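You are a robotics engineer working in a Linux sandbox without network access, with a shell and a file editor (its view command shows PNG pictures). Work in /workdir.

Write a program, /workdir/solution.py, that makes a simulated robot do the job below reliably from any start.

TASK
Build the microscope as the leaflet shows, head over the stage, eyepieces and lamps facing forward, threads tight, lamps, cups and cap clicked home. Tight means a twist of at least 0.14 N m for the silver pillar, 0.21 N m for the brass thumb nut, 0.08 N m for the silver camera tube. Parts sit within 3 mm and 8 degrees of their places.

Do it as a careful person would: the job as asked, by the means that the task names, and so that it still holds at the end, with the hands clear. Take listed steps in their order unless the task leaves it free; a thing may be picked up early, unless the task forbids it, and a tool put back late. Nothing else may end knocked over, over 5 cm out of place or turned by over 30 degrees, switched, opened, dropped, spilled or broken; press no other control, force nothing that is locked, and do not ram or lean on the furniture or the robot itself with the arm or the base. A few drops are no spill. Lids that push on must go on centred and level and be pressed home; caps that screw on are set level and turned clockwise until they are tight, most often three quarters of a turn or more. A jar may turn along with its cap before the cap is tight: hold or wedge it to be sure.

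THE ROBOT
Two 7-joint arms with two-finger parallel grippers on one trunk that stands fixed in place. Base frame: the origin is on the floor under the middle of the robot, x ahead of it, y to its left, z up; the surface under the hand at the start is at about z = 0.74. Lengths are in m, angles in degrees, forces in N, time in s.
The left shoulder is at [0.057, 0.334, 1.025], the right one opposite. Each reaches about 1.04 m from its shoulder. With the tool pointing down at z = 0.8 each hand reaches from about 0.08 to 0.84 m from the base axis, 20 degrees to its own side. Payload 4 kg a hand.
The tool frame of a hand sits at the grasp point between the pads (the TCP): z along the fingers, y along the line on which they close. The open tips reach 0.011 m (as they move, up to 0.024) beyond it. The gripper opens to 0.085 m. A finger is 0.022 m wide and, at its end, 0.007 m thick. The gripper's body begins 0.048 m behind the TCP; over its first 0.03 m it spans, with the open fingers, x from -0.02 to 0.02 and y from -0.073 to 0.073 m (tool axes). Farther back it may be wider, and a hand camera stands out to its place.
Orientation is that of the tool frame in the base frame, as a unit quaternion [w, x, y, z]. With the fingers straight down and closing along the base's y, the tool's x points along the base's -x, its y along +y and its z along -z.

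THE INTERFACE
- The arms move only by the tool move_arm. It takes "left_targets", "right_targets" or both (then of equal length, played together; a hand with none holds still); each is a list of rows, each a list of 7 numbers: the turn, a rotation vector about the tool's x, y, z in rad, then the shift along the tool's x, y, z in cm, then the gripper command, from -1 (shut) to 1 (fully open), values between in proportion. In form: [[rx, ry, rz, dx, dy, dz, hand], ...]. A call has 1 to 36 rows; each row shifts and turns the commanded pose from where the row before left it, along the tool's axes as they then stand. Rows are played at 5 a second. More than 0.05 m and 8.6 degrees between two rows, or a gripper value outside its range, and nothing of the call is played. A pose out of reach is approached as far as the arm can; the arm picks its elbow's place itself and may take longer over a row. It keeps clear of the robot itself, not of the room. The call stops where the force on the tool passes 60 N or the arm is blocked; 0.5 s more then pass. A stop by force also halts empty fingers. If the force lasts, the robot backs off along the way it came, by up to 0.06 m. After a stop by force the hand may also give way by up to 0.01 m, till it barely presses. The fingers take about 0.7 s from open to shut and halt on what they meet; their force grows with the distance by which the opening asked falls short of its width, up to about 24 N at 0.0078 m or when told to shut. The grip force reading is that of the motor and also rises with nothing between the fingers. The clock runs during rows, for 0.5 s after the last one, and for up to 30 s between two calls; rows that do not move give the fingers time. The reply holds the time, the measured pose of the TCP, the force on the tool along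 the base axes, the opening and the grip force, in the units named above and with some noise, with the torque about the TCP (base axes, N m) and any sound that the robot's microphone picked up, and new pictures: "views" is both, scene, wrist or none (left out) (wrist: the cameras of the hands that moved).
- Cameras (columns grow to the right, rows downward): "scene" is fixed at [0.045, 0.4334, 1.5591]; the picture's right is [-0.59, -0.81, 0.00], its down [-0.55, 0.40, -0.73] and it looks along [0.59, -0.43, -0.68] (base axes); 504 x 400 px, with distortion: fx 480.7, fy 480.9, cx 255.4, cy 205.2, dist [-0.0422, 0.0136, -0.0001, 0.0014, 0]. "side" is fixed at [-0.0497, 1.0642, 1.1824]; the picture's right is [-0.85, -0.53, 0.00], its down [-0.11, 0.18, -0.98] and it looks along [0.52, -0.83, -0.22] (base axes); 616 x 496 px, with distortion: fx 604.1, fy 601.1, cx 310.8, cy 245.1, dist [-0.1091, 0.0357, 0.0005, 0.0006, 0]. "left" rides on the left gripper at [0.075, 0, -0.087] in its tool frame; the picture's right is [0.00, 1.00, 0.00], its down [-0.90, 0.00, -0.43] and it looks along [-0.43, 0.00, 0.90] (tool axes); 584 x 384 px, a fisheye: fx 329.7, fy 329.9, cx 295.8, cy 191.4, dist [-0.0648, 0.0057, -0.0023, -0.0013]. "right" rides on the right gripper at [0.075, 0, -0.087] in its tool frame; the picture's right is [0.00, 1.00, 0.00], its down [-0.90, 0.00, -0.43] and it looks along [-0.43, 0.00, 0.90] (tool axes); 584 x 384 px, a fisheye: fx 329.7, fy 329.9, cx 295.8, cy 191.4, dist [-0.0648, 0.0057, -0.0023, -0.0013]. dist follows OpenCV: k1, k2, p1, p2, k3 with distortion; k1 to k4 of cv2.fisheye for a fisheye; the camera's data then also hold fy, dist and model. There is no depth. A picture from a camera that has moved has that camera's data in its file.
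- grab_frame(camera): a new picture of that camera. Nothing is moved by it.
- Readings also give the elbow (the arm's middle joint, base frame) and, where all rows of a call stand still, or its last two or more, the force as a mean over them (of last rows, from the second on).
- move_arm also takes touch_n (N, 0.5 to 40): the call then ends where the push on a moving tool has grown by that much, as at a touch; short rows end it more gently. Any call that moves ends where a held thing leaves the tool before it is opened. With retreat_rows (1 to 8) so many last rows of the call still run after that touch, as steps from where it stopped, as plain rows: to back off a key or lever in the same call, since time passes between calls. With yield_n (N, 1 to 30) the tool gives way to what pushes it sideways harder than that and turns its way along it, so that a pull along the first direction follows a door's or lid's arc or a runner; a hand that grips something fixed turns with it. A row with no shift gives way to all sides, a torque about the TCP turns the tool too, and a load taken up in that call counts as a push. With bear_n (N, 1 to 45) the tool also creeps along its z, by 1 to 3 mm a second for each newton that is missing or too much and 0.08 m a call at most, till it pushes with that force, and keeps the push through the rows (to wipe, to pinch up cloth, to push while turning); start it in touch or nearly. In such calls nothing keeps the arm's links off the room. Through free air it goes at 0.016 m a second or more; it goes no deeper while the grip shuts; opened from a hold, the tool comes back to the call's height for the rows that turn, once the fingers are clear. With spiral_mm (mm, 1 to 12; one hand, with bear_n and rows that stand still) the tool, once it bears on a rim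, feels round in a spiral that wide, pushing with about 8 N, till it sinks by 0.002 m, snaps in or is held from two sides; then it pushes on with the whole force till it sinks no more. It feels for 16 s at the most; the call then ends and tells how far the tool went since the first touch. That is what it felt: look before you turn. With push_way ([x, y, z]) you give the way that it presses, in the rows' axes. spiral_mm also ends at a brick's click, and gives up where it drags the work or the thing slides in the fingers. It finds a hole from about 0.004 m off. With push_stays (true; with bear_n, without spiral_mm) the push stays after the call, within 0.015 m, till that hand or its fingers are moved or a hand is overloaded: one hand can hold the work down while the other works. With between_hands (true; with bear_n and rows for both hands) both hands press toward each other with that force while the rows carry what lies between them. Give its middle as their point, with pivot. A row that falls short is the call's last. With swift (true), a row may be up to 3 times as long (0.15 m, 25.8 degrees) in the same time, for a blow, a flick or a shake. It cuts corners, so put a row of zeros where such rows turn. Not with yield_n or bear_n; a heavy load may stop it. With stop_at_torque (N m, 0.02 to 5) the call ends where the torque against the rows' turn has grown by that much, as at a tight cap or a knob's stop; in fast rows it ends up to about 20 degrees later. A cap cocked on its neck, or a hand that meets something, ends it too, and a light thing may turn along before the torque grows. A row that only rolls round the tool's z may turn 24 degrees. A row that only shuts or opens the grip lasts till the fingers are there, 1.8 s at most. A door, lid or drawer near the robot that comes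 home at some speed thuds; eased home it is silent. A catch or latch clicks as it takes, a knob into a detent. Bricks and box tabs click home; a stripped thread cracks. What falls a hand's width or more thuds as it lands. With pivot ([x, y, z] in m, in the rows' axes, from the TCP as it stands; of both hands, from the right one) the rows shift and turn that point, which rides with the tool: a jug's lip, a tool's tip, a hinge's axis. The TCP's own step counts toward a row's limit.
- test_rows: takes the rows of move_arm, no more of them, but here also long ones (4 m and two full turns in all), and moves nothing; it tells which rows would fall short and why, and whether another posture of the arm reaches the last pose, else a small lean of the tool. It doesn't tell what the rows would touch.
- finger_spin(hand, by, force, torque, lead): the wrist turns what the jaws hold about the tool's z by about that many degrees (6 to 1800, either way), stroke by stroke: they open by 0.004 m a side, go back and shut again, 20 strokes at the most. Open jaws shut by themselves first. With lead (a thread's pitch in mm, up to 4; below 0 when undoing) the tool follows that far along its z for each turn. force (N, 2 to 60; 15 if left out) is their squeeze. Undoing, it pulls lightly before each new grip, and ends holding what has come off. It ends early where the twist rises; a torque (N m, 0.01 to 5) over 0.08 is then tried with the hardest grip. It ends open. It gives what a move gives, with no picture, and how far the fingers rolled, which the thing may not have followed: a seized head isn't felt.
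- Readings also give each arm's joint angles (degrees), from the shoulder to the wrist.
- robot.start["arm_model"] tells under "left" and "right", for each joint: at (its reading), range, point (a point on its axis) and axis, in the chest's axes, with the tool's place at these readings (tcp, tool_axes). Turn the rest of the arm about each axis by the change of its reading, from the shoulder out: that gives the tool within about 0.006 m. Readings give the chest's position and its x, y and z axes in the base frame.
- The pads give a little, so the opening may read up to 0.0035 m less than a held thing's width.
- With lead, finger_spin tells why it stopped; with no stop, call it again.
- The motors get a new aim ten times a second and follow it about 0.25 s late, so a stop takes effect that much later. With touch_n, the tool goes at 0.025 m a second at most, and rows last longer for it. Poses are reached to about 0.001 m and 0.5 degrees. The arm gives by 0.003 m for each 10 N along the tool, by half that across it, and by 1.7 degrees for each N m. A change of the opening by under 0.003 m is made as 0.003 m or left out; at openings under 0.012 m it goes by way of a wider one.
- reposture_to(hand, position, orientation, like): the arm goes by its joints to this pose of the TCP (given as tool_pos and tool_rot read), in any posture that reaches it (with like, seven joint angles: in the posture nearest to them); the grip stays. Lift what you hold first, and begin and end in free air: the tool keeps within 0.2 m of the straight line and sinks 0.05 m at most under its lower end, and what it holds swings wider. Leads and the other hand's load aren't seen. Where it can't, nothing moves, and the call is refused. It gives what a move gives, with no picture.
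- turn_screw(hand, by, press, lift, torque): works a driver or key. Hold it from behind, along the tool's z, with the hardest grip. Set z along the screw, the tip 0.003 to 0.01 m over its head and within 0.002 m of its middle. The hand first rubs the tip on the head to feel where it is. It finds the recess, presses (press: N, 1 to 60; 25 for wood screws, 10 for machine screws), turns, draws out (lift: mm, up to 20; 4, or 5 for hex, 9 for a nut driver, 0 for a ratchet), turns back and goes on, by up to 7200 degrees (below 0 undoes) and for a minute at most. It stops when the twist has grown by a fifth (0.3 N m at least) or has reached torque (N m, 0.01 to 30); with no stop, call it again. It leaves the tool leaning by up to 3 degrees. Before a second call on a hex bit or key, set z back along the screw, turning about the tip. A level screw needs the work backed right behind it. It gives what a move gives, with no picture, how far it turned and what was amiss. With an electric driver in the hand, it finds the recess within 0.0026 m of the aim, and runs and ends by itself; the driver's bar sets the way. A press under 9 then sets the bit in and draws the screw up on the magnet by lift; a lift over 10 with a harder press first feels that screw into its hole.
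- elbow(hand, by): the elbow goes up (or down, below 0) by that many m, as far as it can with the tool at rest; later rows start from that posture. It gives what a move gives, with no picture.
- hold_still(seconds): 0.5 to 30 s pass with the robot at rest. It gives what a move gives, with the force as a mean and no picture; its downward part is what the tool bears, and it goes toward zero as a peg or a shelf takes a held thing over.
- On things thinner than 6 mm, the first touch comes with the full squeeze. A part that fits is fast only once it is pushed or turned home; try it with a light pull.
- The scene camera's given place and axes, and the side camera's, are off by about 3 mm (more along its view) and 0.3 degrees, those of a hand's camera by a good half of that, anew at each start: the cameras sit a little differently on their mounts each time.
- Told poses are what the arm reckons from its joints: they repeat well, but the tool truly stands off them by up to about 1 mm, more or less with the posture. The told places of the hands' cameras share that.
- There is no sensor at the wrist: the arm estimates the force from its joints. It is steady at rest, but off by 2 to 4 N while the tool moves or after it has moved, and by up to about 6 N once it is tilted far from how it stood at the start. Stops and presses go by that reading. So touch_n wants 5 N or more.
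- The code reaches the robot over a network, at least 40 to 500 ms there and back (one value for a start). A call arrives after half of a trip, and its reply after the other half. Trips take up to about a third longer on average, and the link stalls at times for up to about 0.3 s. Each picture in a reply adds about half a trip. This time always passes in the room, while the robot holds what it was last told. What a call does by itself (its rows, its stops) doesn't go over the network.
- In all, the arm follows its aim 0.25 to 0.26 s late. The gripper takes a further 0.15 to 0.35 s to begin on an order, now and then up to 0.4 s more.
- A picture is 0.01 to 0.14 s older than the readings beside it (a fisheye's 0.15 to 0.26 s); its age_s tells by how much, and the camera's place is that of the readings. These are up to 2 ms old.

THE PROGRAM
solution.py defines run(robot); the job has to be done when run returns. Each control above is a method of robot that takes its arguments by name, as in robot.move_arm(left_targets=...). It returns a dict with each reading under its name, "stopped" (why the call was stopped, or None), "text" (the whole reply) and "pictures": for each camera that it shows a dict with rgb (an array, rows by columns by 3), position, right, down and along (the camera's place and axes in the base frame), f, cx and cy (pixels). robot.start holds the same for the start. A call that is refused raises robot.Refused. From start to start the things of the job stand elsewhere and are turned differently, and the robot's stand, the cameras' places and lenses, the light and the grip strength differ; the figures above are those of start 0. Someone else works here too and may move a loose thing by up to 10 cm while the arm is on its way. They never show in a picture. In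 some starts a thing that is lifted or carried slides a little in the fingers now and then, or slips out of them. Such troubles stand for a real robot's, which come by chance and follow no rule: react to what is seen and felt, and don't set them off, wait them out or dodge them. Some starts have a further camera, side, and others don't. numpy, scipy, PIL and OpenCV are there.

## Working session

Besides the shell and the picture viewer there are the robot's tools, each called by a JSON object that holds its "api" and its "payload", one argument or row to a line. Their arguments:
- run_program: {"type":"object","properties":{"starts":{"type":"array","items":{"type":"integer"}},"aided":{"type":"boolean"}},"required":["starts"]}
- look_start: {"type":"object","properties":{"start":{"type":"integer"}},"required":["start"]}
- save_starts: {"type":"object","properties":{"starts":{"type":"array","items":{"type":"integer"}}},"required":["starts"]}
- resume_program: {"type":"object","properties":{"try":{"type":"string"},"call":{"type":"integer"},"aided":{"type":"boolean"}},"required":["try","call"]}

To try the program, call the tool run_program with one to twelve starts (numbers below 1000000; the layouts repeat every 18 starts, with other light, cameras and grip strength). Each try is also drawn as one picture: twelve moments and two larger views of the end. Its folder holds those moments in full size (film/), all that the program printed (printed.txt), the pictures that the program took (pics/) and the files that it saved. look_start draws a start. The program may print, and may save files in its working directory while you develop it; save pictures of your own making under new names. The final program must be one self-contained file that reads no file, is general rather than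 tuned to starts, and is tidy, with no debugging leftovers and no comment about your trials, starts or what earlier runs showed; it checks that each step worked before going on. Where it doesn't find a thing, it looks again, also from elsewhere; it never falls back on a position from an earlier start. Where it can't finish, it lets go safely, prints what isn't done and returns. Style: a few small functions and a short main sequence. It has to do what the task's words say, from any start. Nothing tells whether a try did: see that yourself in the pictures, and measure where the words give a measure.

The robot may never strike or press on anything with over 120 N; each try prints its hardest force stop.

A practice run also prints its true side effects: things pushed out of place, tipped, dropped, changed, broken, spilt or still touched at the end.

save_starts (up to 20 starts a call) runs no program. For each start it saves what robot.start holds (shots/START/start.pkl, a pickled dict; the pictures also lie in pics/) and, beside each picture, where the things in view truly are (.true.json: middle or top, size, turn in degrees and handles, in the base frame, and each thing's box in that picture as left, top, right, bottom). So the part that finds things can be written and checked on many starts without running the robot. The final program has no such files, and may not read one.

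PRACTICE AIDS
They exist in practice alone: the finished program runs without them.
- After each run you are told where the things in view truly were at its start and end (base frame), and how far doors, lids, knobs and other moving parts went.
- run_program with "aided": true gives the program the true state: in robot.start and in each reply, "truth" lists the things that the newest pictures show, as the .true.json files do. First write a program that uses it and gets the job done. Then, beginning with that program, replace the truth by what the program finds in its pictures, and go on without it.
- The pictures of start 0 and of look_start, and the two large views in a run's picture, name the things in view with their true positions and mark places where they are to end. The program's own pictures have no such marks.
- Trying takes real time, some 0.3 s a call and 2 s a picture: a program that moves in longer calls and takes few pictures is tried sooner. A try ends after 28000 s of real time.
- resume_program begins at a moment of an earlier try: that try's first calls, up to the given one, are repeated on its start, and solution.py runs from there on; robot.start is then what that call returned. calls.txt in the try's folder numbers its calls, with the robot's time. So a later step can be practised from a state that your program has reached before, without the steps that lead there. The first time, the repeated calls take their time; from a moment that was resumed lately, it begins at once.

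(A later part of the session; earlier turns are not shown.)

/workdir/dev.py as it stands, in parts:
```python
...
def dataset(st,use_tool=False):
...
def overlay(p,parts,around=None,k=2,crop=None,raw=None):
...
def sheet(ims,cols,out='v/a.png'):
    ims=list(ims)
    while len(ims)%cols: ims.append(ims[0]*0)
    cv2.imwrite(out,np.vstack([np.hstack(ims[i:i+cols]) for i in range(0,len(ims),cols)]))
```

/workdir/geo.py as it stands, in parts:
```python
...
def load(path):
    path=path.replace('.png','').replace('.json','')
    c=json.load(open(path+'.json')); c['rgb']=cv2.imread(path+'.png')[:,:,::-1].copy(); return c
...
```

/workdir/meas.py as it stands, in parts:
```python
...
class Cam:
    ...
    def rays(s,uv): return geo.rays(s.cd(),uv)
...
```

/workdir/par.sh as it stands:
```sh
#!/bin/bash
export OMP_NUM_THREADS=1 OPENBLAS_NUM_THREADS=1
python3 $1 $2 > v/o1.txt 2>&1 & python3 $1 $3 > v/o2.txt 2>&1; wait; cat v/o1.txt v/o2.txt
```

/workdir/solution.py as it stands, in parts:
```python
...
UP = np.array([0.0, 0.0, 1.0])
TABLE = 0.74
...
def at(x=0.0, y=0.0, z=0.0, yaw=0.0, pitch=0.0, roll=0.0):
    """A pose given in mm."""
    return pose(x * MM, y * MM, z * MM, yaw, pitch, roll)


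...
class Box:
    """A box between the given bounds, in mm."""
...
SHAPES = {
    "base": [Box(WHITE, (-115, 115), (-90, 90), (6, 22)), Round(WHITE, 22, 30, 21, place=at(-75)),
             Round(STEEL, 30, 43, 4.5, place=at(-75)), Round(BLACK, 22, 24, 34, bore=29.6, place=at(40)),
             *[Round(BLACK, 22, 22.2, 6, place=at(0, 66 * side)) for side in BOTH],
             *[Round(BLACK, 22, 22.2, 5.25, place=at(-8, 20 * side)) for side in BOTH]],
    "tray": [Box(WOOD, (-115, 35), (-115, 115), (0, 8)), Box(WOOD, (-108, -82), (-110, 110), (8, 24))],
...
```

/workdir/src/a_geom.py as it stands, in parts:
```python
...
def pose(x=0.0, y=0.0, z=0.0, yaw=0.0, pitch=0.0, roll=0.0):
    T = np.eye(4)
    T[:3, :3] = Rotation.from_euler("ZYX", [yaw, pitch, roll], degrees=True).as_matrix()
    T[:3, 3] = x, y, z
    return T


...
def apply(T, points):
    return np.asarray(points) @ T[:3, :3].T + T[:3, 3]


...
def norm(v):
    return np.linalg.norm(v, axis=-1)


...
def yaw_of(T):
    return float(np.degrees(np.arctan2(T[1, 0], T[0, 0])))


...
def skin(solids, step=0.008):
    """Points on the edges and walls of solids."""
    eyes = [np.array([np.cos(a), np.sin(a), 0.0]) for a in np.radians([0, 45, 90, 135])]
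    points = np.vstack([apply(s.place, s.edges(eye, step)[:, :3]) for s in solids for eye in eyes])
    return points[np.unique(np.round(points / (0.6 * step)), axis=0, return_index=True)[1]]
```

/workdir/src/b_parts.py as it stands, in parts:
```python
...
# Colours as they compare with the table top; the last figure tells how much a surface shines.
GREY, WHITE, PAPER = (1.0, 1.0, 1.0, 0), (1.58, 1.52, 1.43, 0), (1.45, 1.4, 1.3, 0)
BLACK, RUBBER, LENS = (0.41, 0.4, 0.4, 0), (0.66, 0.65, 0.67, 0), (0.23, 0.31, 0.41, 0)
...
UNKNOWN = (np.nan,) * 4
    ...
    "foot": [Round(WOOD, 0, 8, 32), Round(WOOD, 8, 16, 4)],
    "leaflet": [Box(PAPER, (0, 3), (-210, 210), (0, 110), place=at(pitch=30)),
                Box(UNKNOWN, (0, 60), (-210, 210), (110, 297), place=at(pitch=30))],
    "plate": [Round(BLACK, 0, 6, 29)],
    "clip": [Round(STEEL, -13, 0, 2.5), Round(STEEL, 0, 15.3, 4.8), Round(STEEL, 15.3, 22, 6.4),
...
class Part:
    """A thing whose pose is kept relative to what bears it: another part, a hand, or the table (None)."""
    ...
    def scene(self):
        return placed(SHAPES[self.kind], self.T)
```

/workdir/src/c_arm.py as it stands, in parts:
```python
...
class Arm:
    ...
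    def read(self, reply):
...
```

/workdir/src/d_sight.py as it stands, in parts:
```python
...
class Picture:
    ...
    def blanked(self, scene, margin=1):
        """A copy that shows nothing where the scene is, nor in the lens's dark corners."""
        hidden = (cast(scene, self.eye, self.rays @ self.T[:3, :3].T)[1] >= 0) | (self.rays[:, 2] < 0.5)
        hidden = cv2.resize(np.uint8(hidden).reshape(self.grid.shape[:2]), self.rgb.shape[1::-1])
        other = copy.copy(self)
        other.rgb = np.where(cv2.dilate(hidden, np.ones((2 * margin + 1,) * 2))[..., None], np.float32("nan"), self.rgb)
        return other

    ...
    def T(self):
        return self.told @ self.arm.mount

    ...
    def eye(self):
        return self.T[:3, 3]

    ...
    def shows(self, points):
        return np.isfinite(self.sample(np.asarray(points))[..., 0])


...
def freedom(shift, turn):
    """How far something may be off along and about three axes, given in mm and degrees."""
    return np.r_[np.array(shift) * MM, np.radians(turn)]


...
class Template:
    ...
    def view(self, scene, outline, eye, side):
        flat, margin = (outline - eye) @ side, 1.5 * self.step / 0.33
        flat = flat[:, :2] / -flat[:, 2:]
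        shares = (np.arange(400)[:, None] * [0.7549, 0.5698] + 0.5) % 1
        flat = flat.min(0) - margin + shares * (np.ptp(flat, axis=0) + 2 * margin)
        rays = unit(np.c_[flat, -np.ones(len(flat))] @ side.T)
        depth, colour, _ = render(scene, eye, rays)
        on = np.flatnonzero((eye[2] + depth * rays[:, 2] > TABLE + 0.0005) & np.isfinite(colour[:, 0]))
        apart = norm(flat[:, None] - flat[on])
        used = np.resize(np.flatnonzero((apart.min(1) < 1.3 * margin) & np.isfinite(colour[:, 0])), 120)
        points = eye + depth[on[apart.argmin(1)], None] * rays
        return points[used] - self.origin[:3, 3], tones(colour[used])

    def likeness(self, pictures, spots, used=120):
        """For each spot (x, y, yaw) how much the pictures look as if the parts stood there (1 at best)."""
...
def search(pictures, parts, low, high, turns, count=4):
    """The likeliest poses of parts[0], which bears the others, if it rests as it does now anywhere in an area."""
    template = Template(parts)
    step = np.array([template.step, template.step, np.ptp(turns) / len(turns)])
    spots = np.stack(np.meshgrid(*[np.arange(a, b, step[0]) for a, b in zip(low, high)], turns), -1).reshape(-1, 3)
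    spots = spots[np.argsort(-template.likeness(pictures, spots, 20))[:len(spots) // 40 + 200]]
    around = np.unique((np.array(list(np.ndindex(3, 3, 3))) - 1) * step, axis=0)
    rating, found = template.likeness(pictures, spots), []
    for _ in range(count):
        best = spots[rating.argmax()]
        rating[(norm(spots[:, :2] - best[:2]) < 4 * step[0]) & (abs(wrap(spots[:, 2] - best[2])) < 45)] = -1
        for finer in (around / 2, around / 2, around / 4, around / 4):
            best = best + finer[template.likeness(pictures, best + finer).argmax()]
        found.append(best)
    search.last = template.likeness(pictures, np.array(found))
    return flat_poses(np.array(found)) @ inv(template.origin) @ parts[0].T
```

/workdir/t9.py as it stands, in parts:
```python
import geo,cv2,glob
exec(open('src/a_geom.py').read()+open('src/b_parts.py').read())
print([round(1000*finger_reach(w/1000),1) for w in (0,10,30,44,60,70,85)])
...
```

```bash
cd /workdir; python3 - <<'EOF'
s=open('src/b_parts.py').read()
s=s.replace('''    "leaflet": [Box(PAPER, (0, 3), (-210, 210), (0, 110), place=at(pitch=30)),
                Box(UNKNOWN, (0, 60), (-210, 210), (110, 297), place=at(pitch=30))],
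''','''    "leaflet": [Box(PAPER, (0, 3), (-210, 210), (0, 297), place=at(pitch=30)),
                Box(PAPER, (45, 148), (-208, 208), (0, 70))],
''')
open('src/b_parts.py','w').write(s)
EOF
./par.sh t13.py "0 1 2 3 5 6" "7 8 10 12 14 16"
```

```text
0 47  base 0:64/52,62/20 tray 0:60/38,50/11 ERR3 leaf 0:5/6,29/18[0.7  0.38] head 0:40/36,47/12 focu 0:68/43,67/26 foot 0:62/26,64/10 slee 1:30/32,19/17 ERR99 came 3:37/52,23/17 ERR99 nut 0:69/26,66/21 eyep 0:74/65,69/66 eyep 0:65/34,66/26 cup 0:60/47,60/52 cup 0:47/25,52/20 tube 1:30/44,31/24 cap 0:71/27,77/37
1 41  base 1:64/53,60/18 tray 0:59/39,45/11 leaf 0:6/6,24/19[0.8  0.29] head 1:56/45,51/18 focu 0:73/46,67/27 foot 0:62/25,65/12 slee 0:68/30,71/17 came 0:66/41,69/21 nut 0:57/30,57/22 eyep 0:67/60,63/57 eyep 0:60/37,57/30 cup 0:70/51,61/54 cup 0:51/27,54/16 tube 3:32/42,28/27 cap 0:63/30,77/31
2 41  base 0:64/52,67/22 tray 0:65/43,67/15 leaf 1:7/7,41/35[0.89 0.46] head 0:53/38,42/13 focu 0:61/41,63/16 foot 0:56/20,66/9 slee 0:52/32,77/18 came 0:62/49,72/21 nut 0:51/24,51/27 eyep 0:74/72,67/66 eyep 0:72/39,66/30 cup 1:55/67,56/56 cup 0:67/35,56/19 tube 0:61/42,52/39 cap 0:63/32,79/33
3 45  base 0:67/53,55/17 tray 0:57/41,53/12 ERR5 leaf 3:4/8,35/5[ 0.72 -0.49] head 0:61/41,49/20 focu 0:67/45,69/30 foot 0:57/26,67/9 slee 1:48/71,78/19 came 0:62/46,65/17 nut 2:22/23,17/13 ERR99 eyep 0:60/44,61/45 eyep 1:42/44,45/34 cup 0:58/27,50/29 cup 0:27/27,29/22 tube 0:61/43,54/39 cap 0:75/25,77/33
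5 44  base 1:66/50,67/39 tray 0:68/44,68/17 leaf 3:4/7,12/6[ 0.81 -0.36] head 0:66/47,51/22 focu 0:63/46,64/23 foot 0:59/23,60/8 slee 0:67/33,68/19 came 1:61/53,76/20 nut 0:51/26,53/22 eyep 0:76/65,70/64 eyep 0:65/39,64/33 cup 0:65/58,63/60 cup 0:58/29,60/20 tube 0:66/47,56/26 cap 0:71/32,81/26
6 38  base 0:62/46,77/29 ERR4 tray 0:57/38,45/19 leaf 1:8/7,13/3[0.8  0.26] head 0:66/43,53/18 focu 0:67/41,70/24 foot 0:60/27,68/18 slee 0:78/31,80/19 came 0:66/46,72/21 nut 0:77/24,78/21 eyep 0:67/59,71/68 eyep 0:59/37,68/34 cup 0:56/51,57/54 cup 0:51/25,54/21 tube 2:36/42,40/28 cap 0:72/36,76/37
7 46  base 1:63/53,69/39 tray 0:60/39,59/13 leaf 1:8/7,27/6[0.82 0.25] head 0:59/42,54/20 focu 0:75/45,73/25 foot 0:52/27,74/9 slee 0:77/36,80/18 came 0:59/48,66/19 nut 0:78/27,79/21 eyep 0:64/62,72/66 eyep 0:62/43,66/33 cup 0:68/55,63/55 cup 0:55/31,55/22 tube 0:64/43,52/42 cap 0:69/30,82/37
8 47  base 0:71/50,82/42 tray 0:60/37,67/19 leaf 1:6/7,28/15[ 0.83 -0.59] head 0:65/44,52/19 focu 0:70/47,70/27 foot 0:63/26,62/15 slee 0:67/25,66/19 came 0:63/43,74/15 nut 0:76/24,73/28 eyep 0:62/56,64/60 eyep 0:56/38,60/31 cup 0:51/26,56/20 cup 0:26/22,20/19 tube 0:72/47,51/21 cap 0:66/29,78/31
10 46  base 0:69/53,67/21 tray 0:65/41,63/9 leaf 2:5/8,15/13[ 0.92 -0.44] head 0:64/50,56/25 focu 0:63/39,65/16 foot 0:50/26,64/15 slee 0:77/27,69/25 came 0:62/44,67/32 nut 0:80/28,79/19 eyep 0:63/52,67/63 eyep 0:52/41,63/32 cup 1:56/66,61/55 cup 0:66/32,55/23 tube 0:62/43,51/26 cap 0:71/27,76/22
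12 42  base 1:62/51,72/25 tray 0:58/40,61/14 leaf 3:4/7,29/18[ 0.87 -0.61] head 0:67/41,60/32 focu 0:74/39,71/48 foot 0:59/25,71/12 slee 0:74/34,78/16 came 3:41/46,56/17 nut 0:52/24,50/22 eyep 0:60/62,71/66 eyep 0:62/39,66/33 cup 1:64/61,65/60 cup 0:61/28,60/24 tube 0:69/44,51/28 cap 0:70/36,78/33
14 46  base 0:69/51,76/37 tray 0:69/45,62/15 leaf 0:8/8,27/26[0.81 0.42] head 0:62/44,56/23 focu 0:64/39,67/37 foot 0:51/26,74/16 slee 0:65/30,69/18 came 0:63/48,63/20 nut 0:77/28,78/23 eyep 1:57/63,62/61 eyep 0:63/40,61/31 cup 0:59/52,53/47 cup 0:52/27,47/21 tube 0:52/46,49/38 cap 0:70/29,76/32
16 39  base 0:67/51,71/21 tray 0:65/39,70/17 leaf 1:4/5,27/18[0.81 0.31] head 0:58/50,51/19 focu 0:61/39,66/19 foot 0:42/28,74/12 slee 0:78/33,73/18 came 0:68/43,75/17 nut 0:73/30,69/23 eyep 1:58/58,69/65 eyep 0:58/41,65/33 cup 1:59/66,65/58 cup 0:66/30,58/21 tube 2:32/43,39/29 cap 0:78/28,84/20
```

```bash
cd /workdir; python3 - <<'EOF'
s=open('src/b_parts.py').read()
s=s.replace('''    "leaflet": [Box(PAPER, (0, 3), (-210, 210), (0, 297), place=at(pitch=30)),
                Box(PAPER, (45, 148), (-208, 208), (0, 70))],
''','''    "leaflet": [Box(PAPER, (0, 3), (-210, 210), (0, 90), place=at(pitch=30)),
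                Box(UNKNOWN, (0, 3), (-210, 210), (90, 297), place=at(pitch=30)),
                Box(UNKNOWN, (45, 148), (-208, 208), (0, 75))],
''').replace('(1.45, 1.4, 1.3, 0)','(2.2, 2.1, 1.95, 0)')
open('src/b_parts.py','w').write(s)
s=open('src/d_sight.py').read()
s=s.replace("on = np.flatnonzero((eye[2] + depth * rays[:, 2] > TABLE + 0.0005) & np.isfinite(colour[:, 0]))","on = np.flatnonzero(np.isfinite(depth) & (eye[2] + depth * rays[:, 2] > TABLE + 0.0005))")
s=s.replace("""    spots = spots[np.argsort(-template.likeness(pictures, spots, 20))[:len(spots) // 40 + 200]]
""","""    for used in (10, 32):
        spots = spots[np.argsort(-template.likeness(pictures, spots, used))[:len(spots) // 10 + 200]]
""")
open('src/d_sight.py','w').write(s)
EOF
./par.sh t13.py "0 1 2 3 5 6" "7 8 10 12 14 16"
cat > t14.py <<'EOF'
from dev import *
ims=[]
for st in (0,1,3,6,16):
    arms,pics,truth=dataset(st); m,found=pickle.load(open(f'v/found{st}.pkl','rb'))
    for s in arms: arms[s].mount=m[s]
    for kind in ('tube','cup'):
        L=Part(kind,[T for k,T in found if k==kind][-1]); c=L.T[:3,3]+0.02*UP
        near=sorted([p for p in pics if p.shows([c])[0]],key=lambda p:norm(p.eye-c))[:4]
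        ims+=[overlay(p,[L],k=4,raw=p.raw,crop=(c,28)) for p in near]+[np.zeros((224,224,3),np.uint8)]*(4-len(near))
sheet(ims,8)
EOF
python3 t14.py
```

```text
0 31  base 0:64/52,62/20 tray 0:60/38,50/11 ERR3 leaf 2:21/26,61/31[ 0.84 -0.08] head 0:41/33,47/10 focu 0:68/44,67/26 foot 0:63/26,64/10 slee 0:72/31,65/19 came 0:66/52,71/17 nut 0:69/26,66/23 eyep 0:74/65,69/66 eyep 0:65/41,66/29 cup 0:61/47,61/52 cup 0:47/25,52/17 tube 0:64/29,55/17 cap 0:71/23,77/21
1 28  base 1:64/53,60/18 tray 0:59/39,45/11 leaf 2:22/25,24/12[ 0.97 -0.09] head 0:66/48,48/21 focu 0:73/46,67/27 foot 0:64/25,64/12 slee 0:68/30,71/17 came 0:66/41,69/14 nut 0:57/30,57/22 eyep 0:67/60,63/57 eyep 0:60/38,57/26 cup 0:70/51,61/54 cup 0:51/27,54/16 tube 0:66/42,46/28 cap 0:63/30,77/31
2 36  base 0:64/52,67/22 tray 0:65/43,67/15 leaf 1:21/23,36/31[0.85 0.08] head 0:53/38,42/13 focu 0:61/47,63/17 foot 0:52/21,66/12 slee 0:64/45,70/18 came 0:62/47,72/21 nut 0:51/24,51/27 eyep 0:72/72,67/66 eyep 0:72/38,66/25 cup 1:55/67,56/56 cup 0:67/35,56/19 tube 0:61/32,52/31 cap 0:63/30,79/30
3 32  base 0:67/53,55/17 tray 0:57/41,53/19 ERR5 leaf 1:21/22,61/21[ 0.84 -0.09] head 0:61/41,49/20 focu 0:67/45,69/30 foot 0:58/26,67/10 slee 1:48/71,78/19 came 0:62/46,65/17 nut 0:68/26,70/24 eyep 0:64/60,63/61 eyep 0:60/44,61/30 cup 0:58/58,56/50 cup 0:58/25,50/11 tube 0:61/28,54/14 cap 0:75/22,77/22
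5 28  base 1:66/50,67/39 tray 0:68/44,68/17 leaf 2:19/26,32/21[0.83 0.06] head 0:66/47,51/17 focu 0:63/46,64/23 foot 0:38/23,60/8 slee 0:65/33,68/19 came 1:61/53,76/20 nut 0:51/26,53/22 eyep 0:76/65,70/64 eyep 0:65/39,64/31 cup 0:65/58,63/60 cup 0:58/29,60/17 tube 0:66/35,56/24 cap 0:71/32,81/26
6 31  base 0:62/46,77/29 ERR4 tray 0:57/38,45/19 leaf 1:21/27,13/9[ 0.98 -0.07] head 0:68/45,54/14 focu 0:67/41,70/24 foot 0:60/27,68/18 slee 0:78/31,80/19 came 0:66/46,72/21 nut 0:77/24,78/21 eyep 0:67/59,71/68 eyep 0:59/38,68/29 cup 0:56/51,57/54 cup 0:51/25,54/21 tube 0:64/42,55/40 cap 0:72/36,76/40
7 29  base 1:63/53,69/39 tray 0:60/39,59/13 leaf 2:22/26,16/11[0.74 0.31] head 0:58/44,54/20 focu 0:75/45,73/25 foot 0:56/27,71/9 slee 0:67/36,76/18 came 0:59/48,66/25 nut 0:78/27,79/21 eyep 0:64/62,72/66 eyep 0:62/37,66/33 cup 0:68/55,63/55 cup 0:55/31,55/31 tube 2:47/43,52/42 cap 0:69/32,82/34
8 29  base 0:71/50,82/41 tray 0:60/37,67/15 leaf 3:24/26,49/19[ 0.85 -0.14] head 0:65/44,52/18 focu 0:70/47,70/27 foot 0:61/25,63/14 slee 0:67/25,66/19 came 0:63/43,74/15 nut 0:76/25,73/28 eyep 0:62/43,64/63 eyep 0:43/38,63/30 cup 0:55/51,59/56 cup 0:51/22,56/19 tube 0:72/39,51/18 cap 0:66/29,78/29
10 33  base 0:69/53,67/21 tray 0:65/41,63/9 leaf 2:21/27,11/6[0.75 0.34] head 0:64/50,56/25 focu 0:63/39,65/20 foot 0:28/26,67/15 slee 0:70/31,69/21 came 0:62/44,67/18 nut 0:80/28,79/19 eyep 0:63/58,67/60 eyep 0:58/41,60/32 cup 1:56/66,61/55 cup 0:66/30,55/24 tube 0:59/43,52/26 cap 0:71/27,76/22
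12 32  base 1:62/51,72/25 tray 0:58/40,61/14 leaf 2:21/27,25/12[ 0.87 -0.19] head 0:66/41,59/31 focu 0:74/39,71/48 foot 0:60/25,70/12 slee 0:74/34,78/18 came 0:63/46,66/17 nut 0:52/24,50/22 eyep 0:60/62,71/66 eyep 0:62/39,66/33 cup 1:64/61,65/60 cup 0:61/28,60/24 tube 0:69/38,51/23 cap 0:70/28,78/27
14 27  base 0:69/51,76/37 tray 0:69/45,62/15 leaf 0:24/20,52/17[0.85 0.02] head 0:64/44,57/23 focu 0:64/39,67/37 foot 0:58/26,72/16 slee 0:65/30,69/14 came 0:63/48,63/20 nut 0:77/28,78/23 eyep 1:57/63,62/61 eyep 0:63/37,61/28 cup 0:59/52,53/47 cup 0:52/27,47/23 tube 0:54/34,48/17 cap 0:70/29,76/32
16 31  base 0:67/51,71/21 tray 0:65/39,70/18 leaf 2:19/21,36/19[ 0.96 -0.05] head 0:58/50,51/19 focu 0:61/39,66/19 foot 0:55/28,72/12 slee 0:78/33,73/17 came 0:68/43,75/17 nut 0:73/30,69/23 eyep 1:58/58,69/65 eyep 0:58/41,65/33 cup 1:59/66,65/58 cup 0:66/30,58/21 tube 0:65/43,53/38 cap 0:78/28,84/20
```

View /workdir/v/a.png

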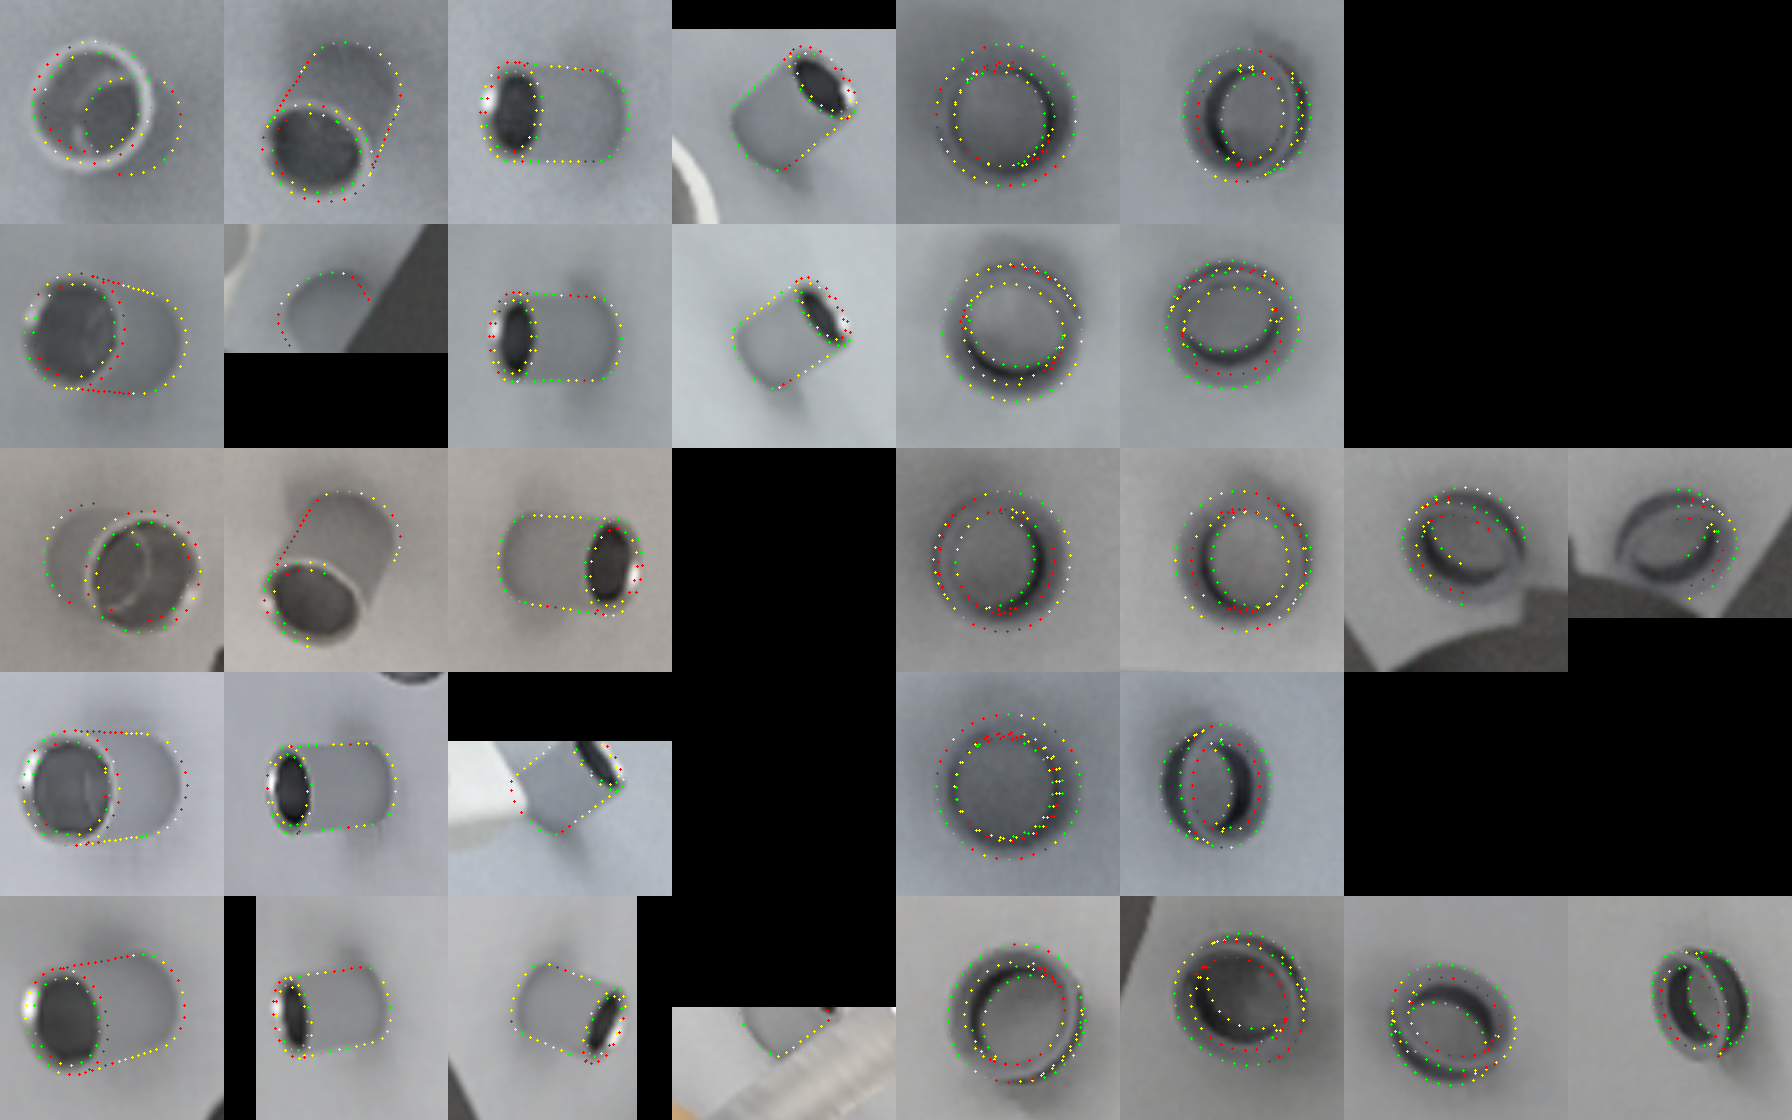

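```bash
cd /workdir; cat > t15.py <<'EOF'
from dev import *
ims=[]
for st in [int(a) for a in sys.argv[1:]]:
    arms,pics,truth=dataset(st); m,found=pickle.load(open(f'v/found{st}.pkl','rb'))
    for s in arms: arms[s].mount=m[s]
    found=[Part(k,T) for k,T in found if k!='leaflet']; around=TABLE_TOP+[s for q in found for s in q.scene()]
    rest=[p.blanked(around[1:]) for i,p in enumerate(pics) if i%8<6]
    root=Part('leaflet',pose(.6,0,TABLE)); res=[]
    cands=search(rest,[root],(0.8,-0.5),(0.9,0.4),[0],8)
    for T,l in zip(cands,search.last):
        root.put(T,None); near=sorted([p for p in rest if p.shows(apply(T,skin(SHAPES['leaflet']))).mean()>0.1],key=lambda p:norm(p.eye-T[:3,3]))[:6]
        res.append((round(fit(near,[root],around,[(root,pose(*T[:3,3]),freedom((9,9,0),(0,0,2)))],reaches=(16,9,5)),2),round(l,2),*root.T[:2,3].round(3).tolist(),round(yaw_of(root.T))))
    print(st,[tuple(map(float,r)) for r in sorted(res)[::-1][:3]])
    r=max(res); root.put(pose(r[2],r[3],TABLE,r[4]),None)
    if st in (0,1,6): ims+=[overlay(pics[i],[root],k=1,raw=pics[i].raw) for i in (5,10,13)]
if ims: sheet(ims,3)
EOF
./par.sh t15.py "0 1 2 3 5 6" "7 8 10 12 14 16"
```

```text
0 [(0.47, 0.18, 0.841, -0.124, 1.0), (0.39, 0.14, 0.839, 0.004, 1.0), (0.37, 0.15, 0.839, 0.092, 0.0)]
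1 [(0.43, 0.19, 0.846, -0.084, 2.0), (0.4, 0.16, 0.849, -0.163, 2.0), (0.38, 0.16, 0.843, 0.02, 2.0)]
2 [(0.6, 0.23, 0.849, 0.041, 0.0), (0.34, 0.14, 0.849, 0.16, 0.0), (0.28, 0.1, 0.849, 0.238, 0.0)]
3 [(0.42, 0.17, 0.841, -0.052, -2.0), (0.4, 0.15, 0.845, 0.041, -2.0), (0.37, 0.11, 0.848, 0.124, -2.0)]
5 [(0.6, 0.16, 0.838, -0.052, 5.0), (0.42, 0.18, 0.828, 0.066, 5.0), (0.28, 0.16, 0.822, 0.193, 3.0)]
6 [(0.38, 0.14, 0.85, -0.201, -2.0), (0.35, 0.24, 0.853, -0.076, -2.0), (0.29, 0.13, 0.857, 0.023, -2.0)]
7 [(0.58, 0.17, 0.849, -0.159, 0.0), (0.4, 0.12, 0.849, -0.237, 0.0), (0.38, 0.15, 0.849, -0.085, 0.0)]
8 [(0.4, 0.21, 0.848, -0.12, 0.0), (0.4, 0.12, 0.848, -0.236, 0.0), (0.36, 0.11, 0.848, -0.04, 0.0)]
10 [(0.59, 0.16, 0.843, -0.026, 1.0), (0.5, 0.15, 0.842, 0.049, 1.0), (0.44, 0.17, 0.84, 0.117, 1.0)]
12 [(0.51, 0.19, 0.842, -0.19, -3.0), (0.34, 0.15, 0.847, -0.066, -3.0), (0.32, 0.13, 0.841, -0.24, -2.0)]
14 [(0.59, 0.2, 0.847, 0.005, -3.0), (0.42, 0.16, 0.853, 0.125, -3.0), (0.26, 0.16, 0.858, 0.249, -2.0)]
16 [(0.58, 0.16, 0.842, -0.027, -2.0), (0.49, 0.18, 0.846, 0.049, -2.0), (0.27, 0.14, 0.852, 0.217, -2.0)]
```

```bash
cd /workdir; grep -h finger_spin e*.py | cut -c1-260; grep -h -i -E "rolled" runs/0{07,08,11,12,13,14,15,16,17,18}_start9/printed.txt | cut -c1-330 | head -30; cat e11.py | cut -c1-220
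```

```text
        r=robot.finger_spin(hand='right',by=200,force=30,torque=t,lead=1.25); R.take(r); R.say('spin %g'%t); print(tr(robot,'nut'),tr(robot,'focus'),tr(robot,'base'))
        r=robot.finger_spin(hand=A.hand,by=200,force=30,torque=t,lead=lead); A.take(r)
        r=robot.finger_spin(hand='left',by=1080,force=30,torque=0.2,lead=1.5); L.take(r); L.say('spin')
        r=robot.finger_spin(hand='right',by=1800,force=30,torque=0.3,lead=1.5); R.take(r); R.say('spin')
        r=robot.finger_spin(hand='right',by=1800,force=30,torque=0.3,lead=1.5); R.take(r); R.say('spin'); R.J()
        r=robot.finger_spin(hand='left',by=720,force=20,torque=0.12,lead=1.0); L.take(r); L.say('spin'); L.J()
        r=robot.finger_spin(hand='right',by=1800,force=20,torque=0.14,lead=1.0); R.take(r); R.say('spin'); R.J(); L.take(r); L.say('holding')
r spin t 570.0 p [555.2 -42.1 972.2]  F [-0.1, 1.5, -1.4] M [-0.19, 0.04, -0.24] w 0.0 22.9 ['hardest press of base, trunk or arm so far: 94 N', 'stops so far: 7', 'fingers rolled: 0.0', 'strokes: 0', 'stopped: the jaws are shut, and hold nothing']
l spin t 998.6 p [ 446.8  -28.3 1007. ]  F [-1.1, -1.3, -0.6] M [0.16, -0.31, 0.31] w 44.0 0.1 ['fingers rolled: 720.0', 'strokes: 5']
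l spin t 1050.4 p [ 441.2  -27.9 1007.6]  F [-0.9, -2.1, 0.1] M [0.49, -0.16, 0.13] w 44.3 0.0 ['fingers rolled: 396.0', 'strokes: 5', 'stopped: the twist at the wrist rose to the torque asked for']
r spin t 1054.3 p [ 446.3  -37.6 1006.8]  F [-0.2, 1.2, -1.5] M [-0.1, 0.0, -0.11] w 44.3 0.1 ['fingers rolled: 920.0', 'strokes: 6']
l holding t 1054.3 p [436.6  -7.4 942.8]  F [6.6, -1.3, 0.9] M [0.07, -0.44, -0.24] w 56.4 26.6 ['fingers rolled: 920.0', 'strokes: 6']
r spin t 1081.1 p [ 446.8  -37.9 1007.3]  F [-1.4, 1.4, -0.2] M [-0.28, -0.17, -0.19] w 44.3 0.1 ['fingers rolled: 144.0', 'strokes: 3', 'stopped: the twist at the wrist rose to the torque asked for']
l holding t 1081.1 p [436.6  -7.4 942.8]  F [7.0, -1.1, 1.8] M [0.36, -0.59, -0.12] w 56.1 26.1 ['fingers rolled: 144.0', 'strokes: 3', 'stopped: the twist at the wrist rose to the torque asked for']
r spin 0.3 t 1573.9 p [550.1 -40.4 948.8]  F [-0.4, 1.3, -0.3] M [-0.26, 0.0, -0.09] w 48.4 0.0 ['fingers rolled: 17.0', 'strokes: 2', 'stopped: the twist at the wrist rose to the torque asked for']
r spin 0.4 t 1587.2 p [550.1 -40.4 948.9]  F [-0.8, 1.2, -1.2] M [-0.32, -0.08, -0.21] w 47.1 0.0 ['fingers rolled: 1.0', 'strokes: 2', 'stopped: the twist at the wrist rose to the torque asked for']
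r spin 0.5 t 1611.7 p [550.  -39.1 948.4]  F [0.0, 0.9, -1.1] M [-0.08, 0.06, -0.08] w 47.1 0.1 ['fingers rolled: 200.0', 'strokes: 2']
r spin 0.7 t 1632.4 p [549.8 -40.9 948.8]  F [-0.3, 0.5, -1.2] M [-0.05, -0.05, -0.16] w 48.0 0.1 ['fingers rolled: 200.0', 'strokes: 2']
r spin 1 t 1663.5 p [550.4 -40.5 949.5]  F [-0.2, 2.0, -0.3] M [-0.23, -0.06, -0.17] w 47.1 0.2 ['fingers rolled: 200.0', 'strokes: 3']
r spin 1.4 t 1684.3 p [549.9 -40.3 949.6]  F [-0.9, 1.3, -1.3] M [-0.15, -0.16, -0.17] w 47.1 0.1 ['fingers rolled: 200.0', 'strokes: 3']
0.2 ['fingers rolled: 0.0', 'stopped: the twist at the wrist rose to the torque asked for'] 0.9086 [('e base', 0.761, -93.0), ('pillar', 0.859, -90.0)] [('e base', 0.761, -93.0), ('pillar', 0.859, -90.0)]
0.2 ['fingers rolled: 2.0', 'stopped: the twist at the wrist rose to the torque asked for'] 0.9088 [('e base', 0.761, -93.0), ('pillar', 0.859, -89.0)] [('e base', 0.761, -93.0), ('pillar', 0.859, -89.0)]
0.25 ['fingers rolled: 1.0', 'stopped: the twist at the wrist rose to the torque asked for'] 0.909 [('e base', 0.761, -93.0), ('pillar', 0.859, -90.0)] [('e base', 0.761, -93.0), ('pillar', 0.859, -90.0)]
0.3 ['fingers rolled: 1.0', 'stopped: the twist at the wrist rose to the torque asked for'] 0.9091 [('e base', 0.761, -93.0), ('pillar', 0.859, -92.0)] [('e base', 0.761, -93.0), ('pillar', 0.859, -92.0)]
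0.35 ['fingers rolled: 19.0', 'stopped: the twist at the wrist rose to the torque asked for'] 0.9091 [('e base', 0.761, -93.0), ('pillar', 0.859, -92.0)] [('e base', 0.761, -93.0), ('pillar', 0.859, -92.0)]
0.4 ['fingers rolled: 39.0', 'stopped: the twist at the wrist rose to the torque asked for'] 0.9096 [('e base', 0.761, -93.0), ('pillar', 0.859, -92.0)] [('e base', 0.761, -93.0), ('pillar', 0.859, -92.0)]
0.6 ['fingers rolled: 200.0'] 0.9103 [('e base', 0.761, -93.0), ('pillar', 0.859, -92.0)] [('e base', 0.761, -93.0), ('pillar', 0.859, -92.0)]
1.0 ['fingers rolled: 200.0'] 0.9117 [('e base', 0.761, -93.0), ('pillar', 0.859, -92.0)] [('e base', 0.761, -93.0), ('pillar', 0.859, -92.0)]
0.14 ['fingers rolled: 2.0', 'stopped: the twist at the wrist rose to the torque asked for'] 1.0072 [('e head', 0.919, -94.0)] [('e head', 0.919, -94.0)]
0.2 ['fingers rolled: 2.0', 'stopped: the twist at the wrist rose to the torque asked for'] 1.0072 [('e head', 0.919, -94.0)] [('e head', 0.919, -94.0)]
0.25 ['fingers rolled: 1.0', 'stopped: the twist at the wrist rose to the torque asked for'] 1.007 [('e head', 0.919, -94.0)] [('e head', 0.919, -94.0)]
0.3 ['fingers rolled: 2.0', 'stopped: the twist at the wrist rose to the torque asked for'] 1.0071 [('e head', 0.919, -94.0)] [('e head', 0.919, -94.0)]
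0.4 ['fingers rolled: 29.0', 'stopped: the twist at the wrist rose to the torque asked for'] 1.0075 [('e head', 0.919, -94.0)] [('e head', 0.919, -94.0)]
0.6 ['fingers rolled: 200.0'] 1.0079 [('e head', 0.919, -94.0)] [('e head', 0.919, -94.0)]
1.0 ['fingers rolled: 200.0'] 1.0082 [('e head', 0.919, -94.0)] [('e head', 0.919, -94.0)]
0.3 ['fingers rolled: 2.0', 'stopped: the twist at the wrist rose to the torque asked for'] 0.9457 [('us arm', 0.894, -97.0), ('mb nut', 0.928, -34.0)] [('us arm', 0.894, -97.0), ('mb nut', 0.928, -34.0)]
0.3 ['fingers rolled: 2.0', 'stopped: the twist at the wrist rose to the torque asked for'] 0.9458 [('us arm', 0.894, -97.0), ('mb nut', 0.928, -38.0)] [('us arm', 0.894, -97.0), ('mb nut', 0.928, -38.0)]
def mz(robot,A,n=12):
    v=[]
    for k in range(n): A.take(robot.hold_still(seconds=0.5)); v.append(A.r[A.hand+'_torque'][2])
    return '%.3f +- %.3f'%(np.mean(v),np.std(v))
def tr(robot,name):
    r=robot.grab_frame(camera='right'); return [(t['centre'][2],t['yaw']) for t in r.get('truth',[]) if name in t['name']]
def curve(robot,R,name,steps,shut=True):
    if shut: R.grip(0)
    for d in steps:
        r=R.play([[0,0,np.radians(d/2),0,0,0,R.g]]*2+[[0]*6+[R.g]]*2)
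        print('  roll',d,'yaw',round(yaw_of(R.T@inv(DOWN)),1),'Mz',mz(robot,R),'w',R.width,tr(robot,name) if shut else '',r.get('heard',''))
def run(robot):
    R=Arm(robot,'right'); R.g=grip_for(0.045)
    print('air'); curve(robot,R,'nut',[0,10,10,-10,-10],False)
    print('nut'); curve(robot,R,'nut',[0,-10,-10,-10,-10,10,10,10,10,10,10,10,10,10,10,10,10])
    R.grip(0.045)
    for t in (0.3,0.4,0.5,0.7,1.0,1.4):
        r=robot.finger_spin(hand='right',by=200,force=30,torque=t,lead=1.25); R.take(r); R.say('spin %g'%t); print(tr(robot,'nut'),tr(robot,'focus'),tr(robot,'base'))
```

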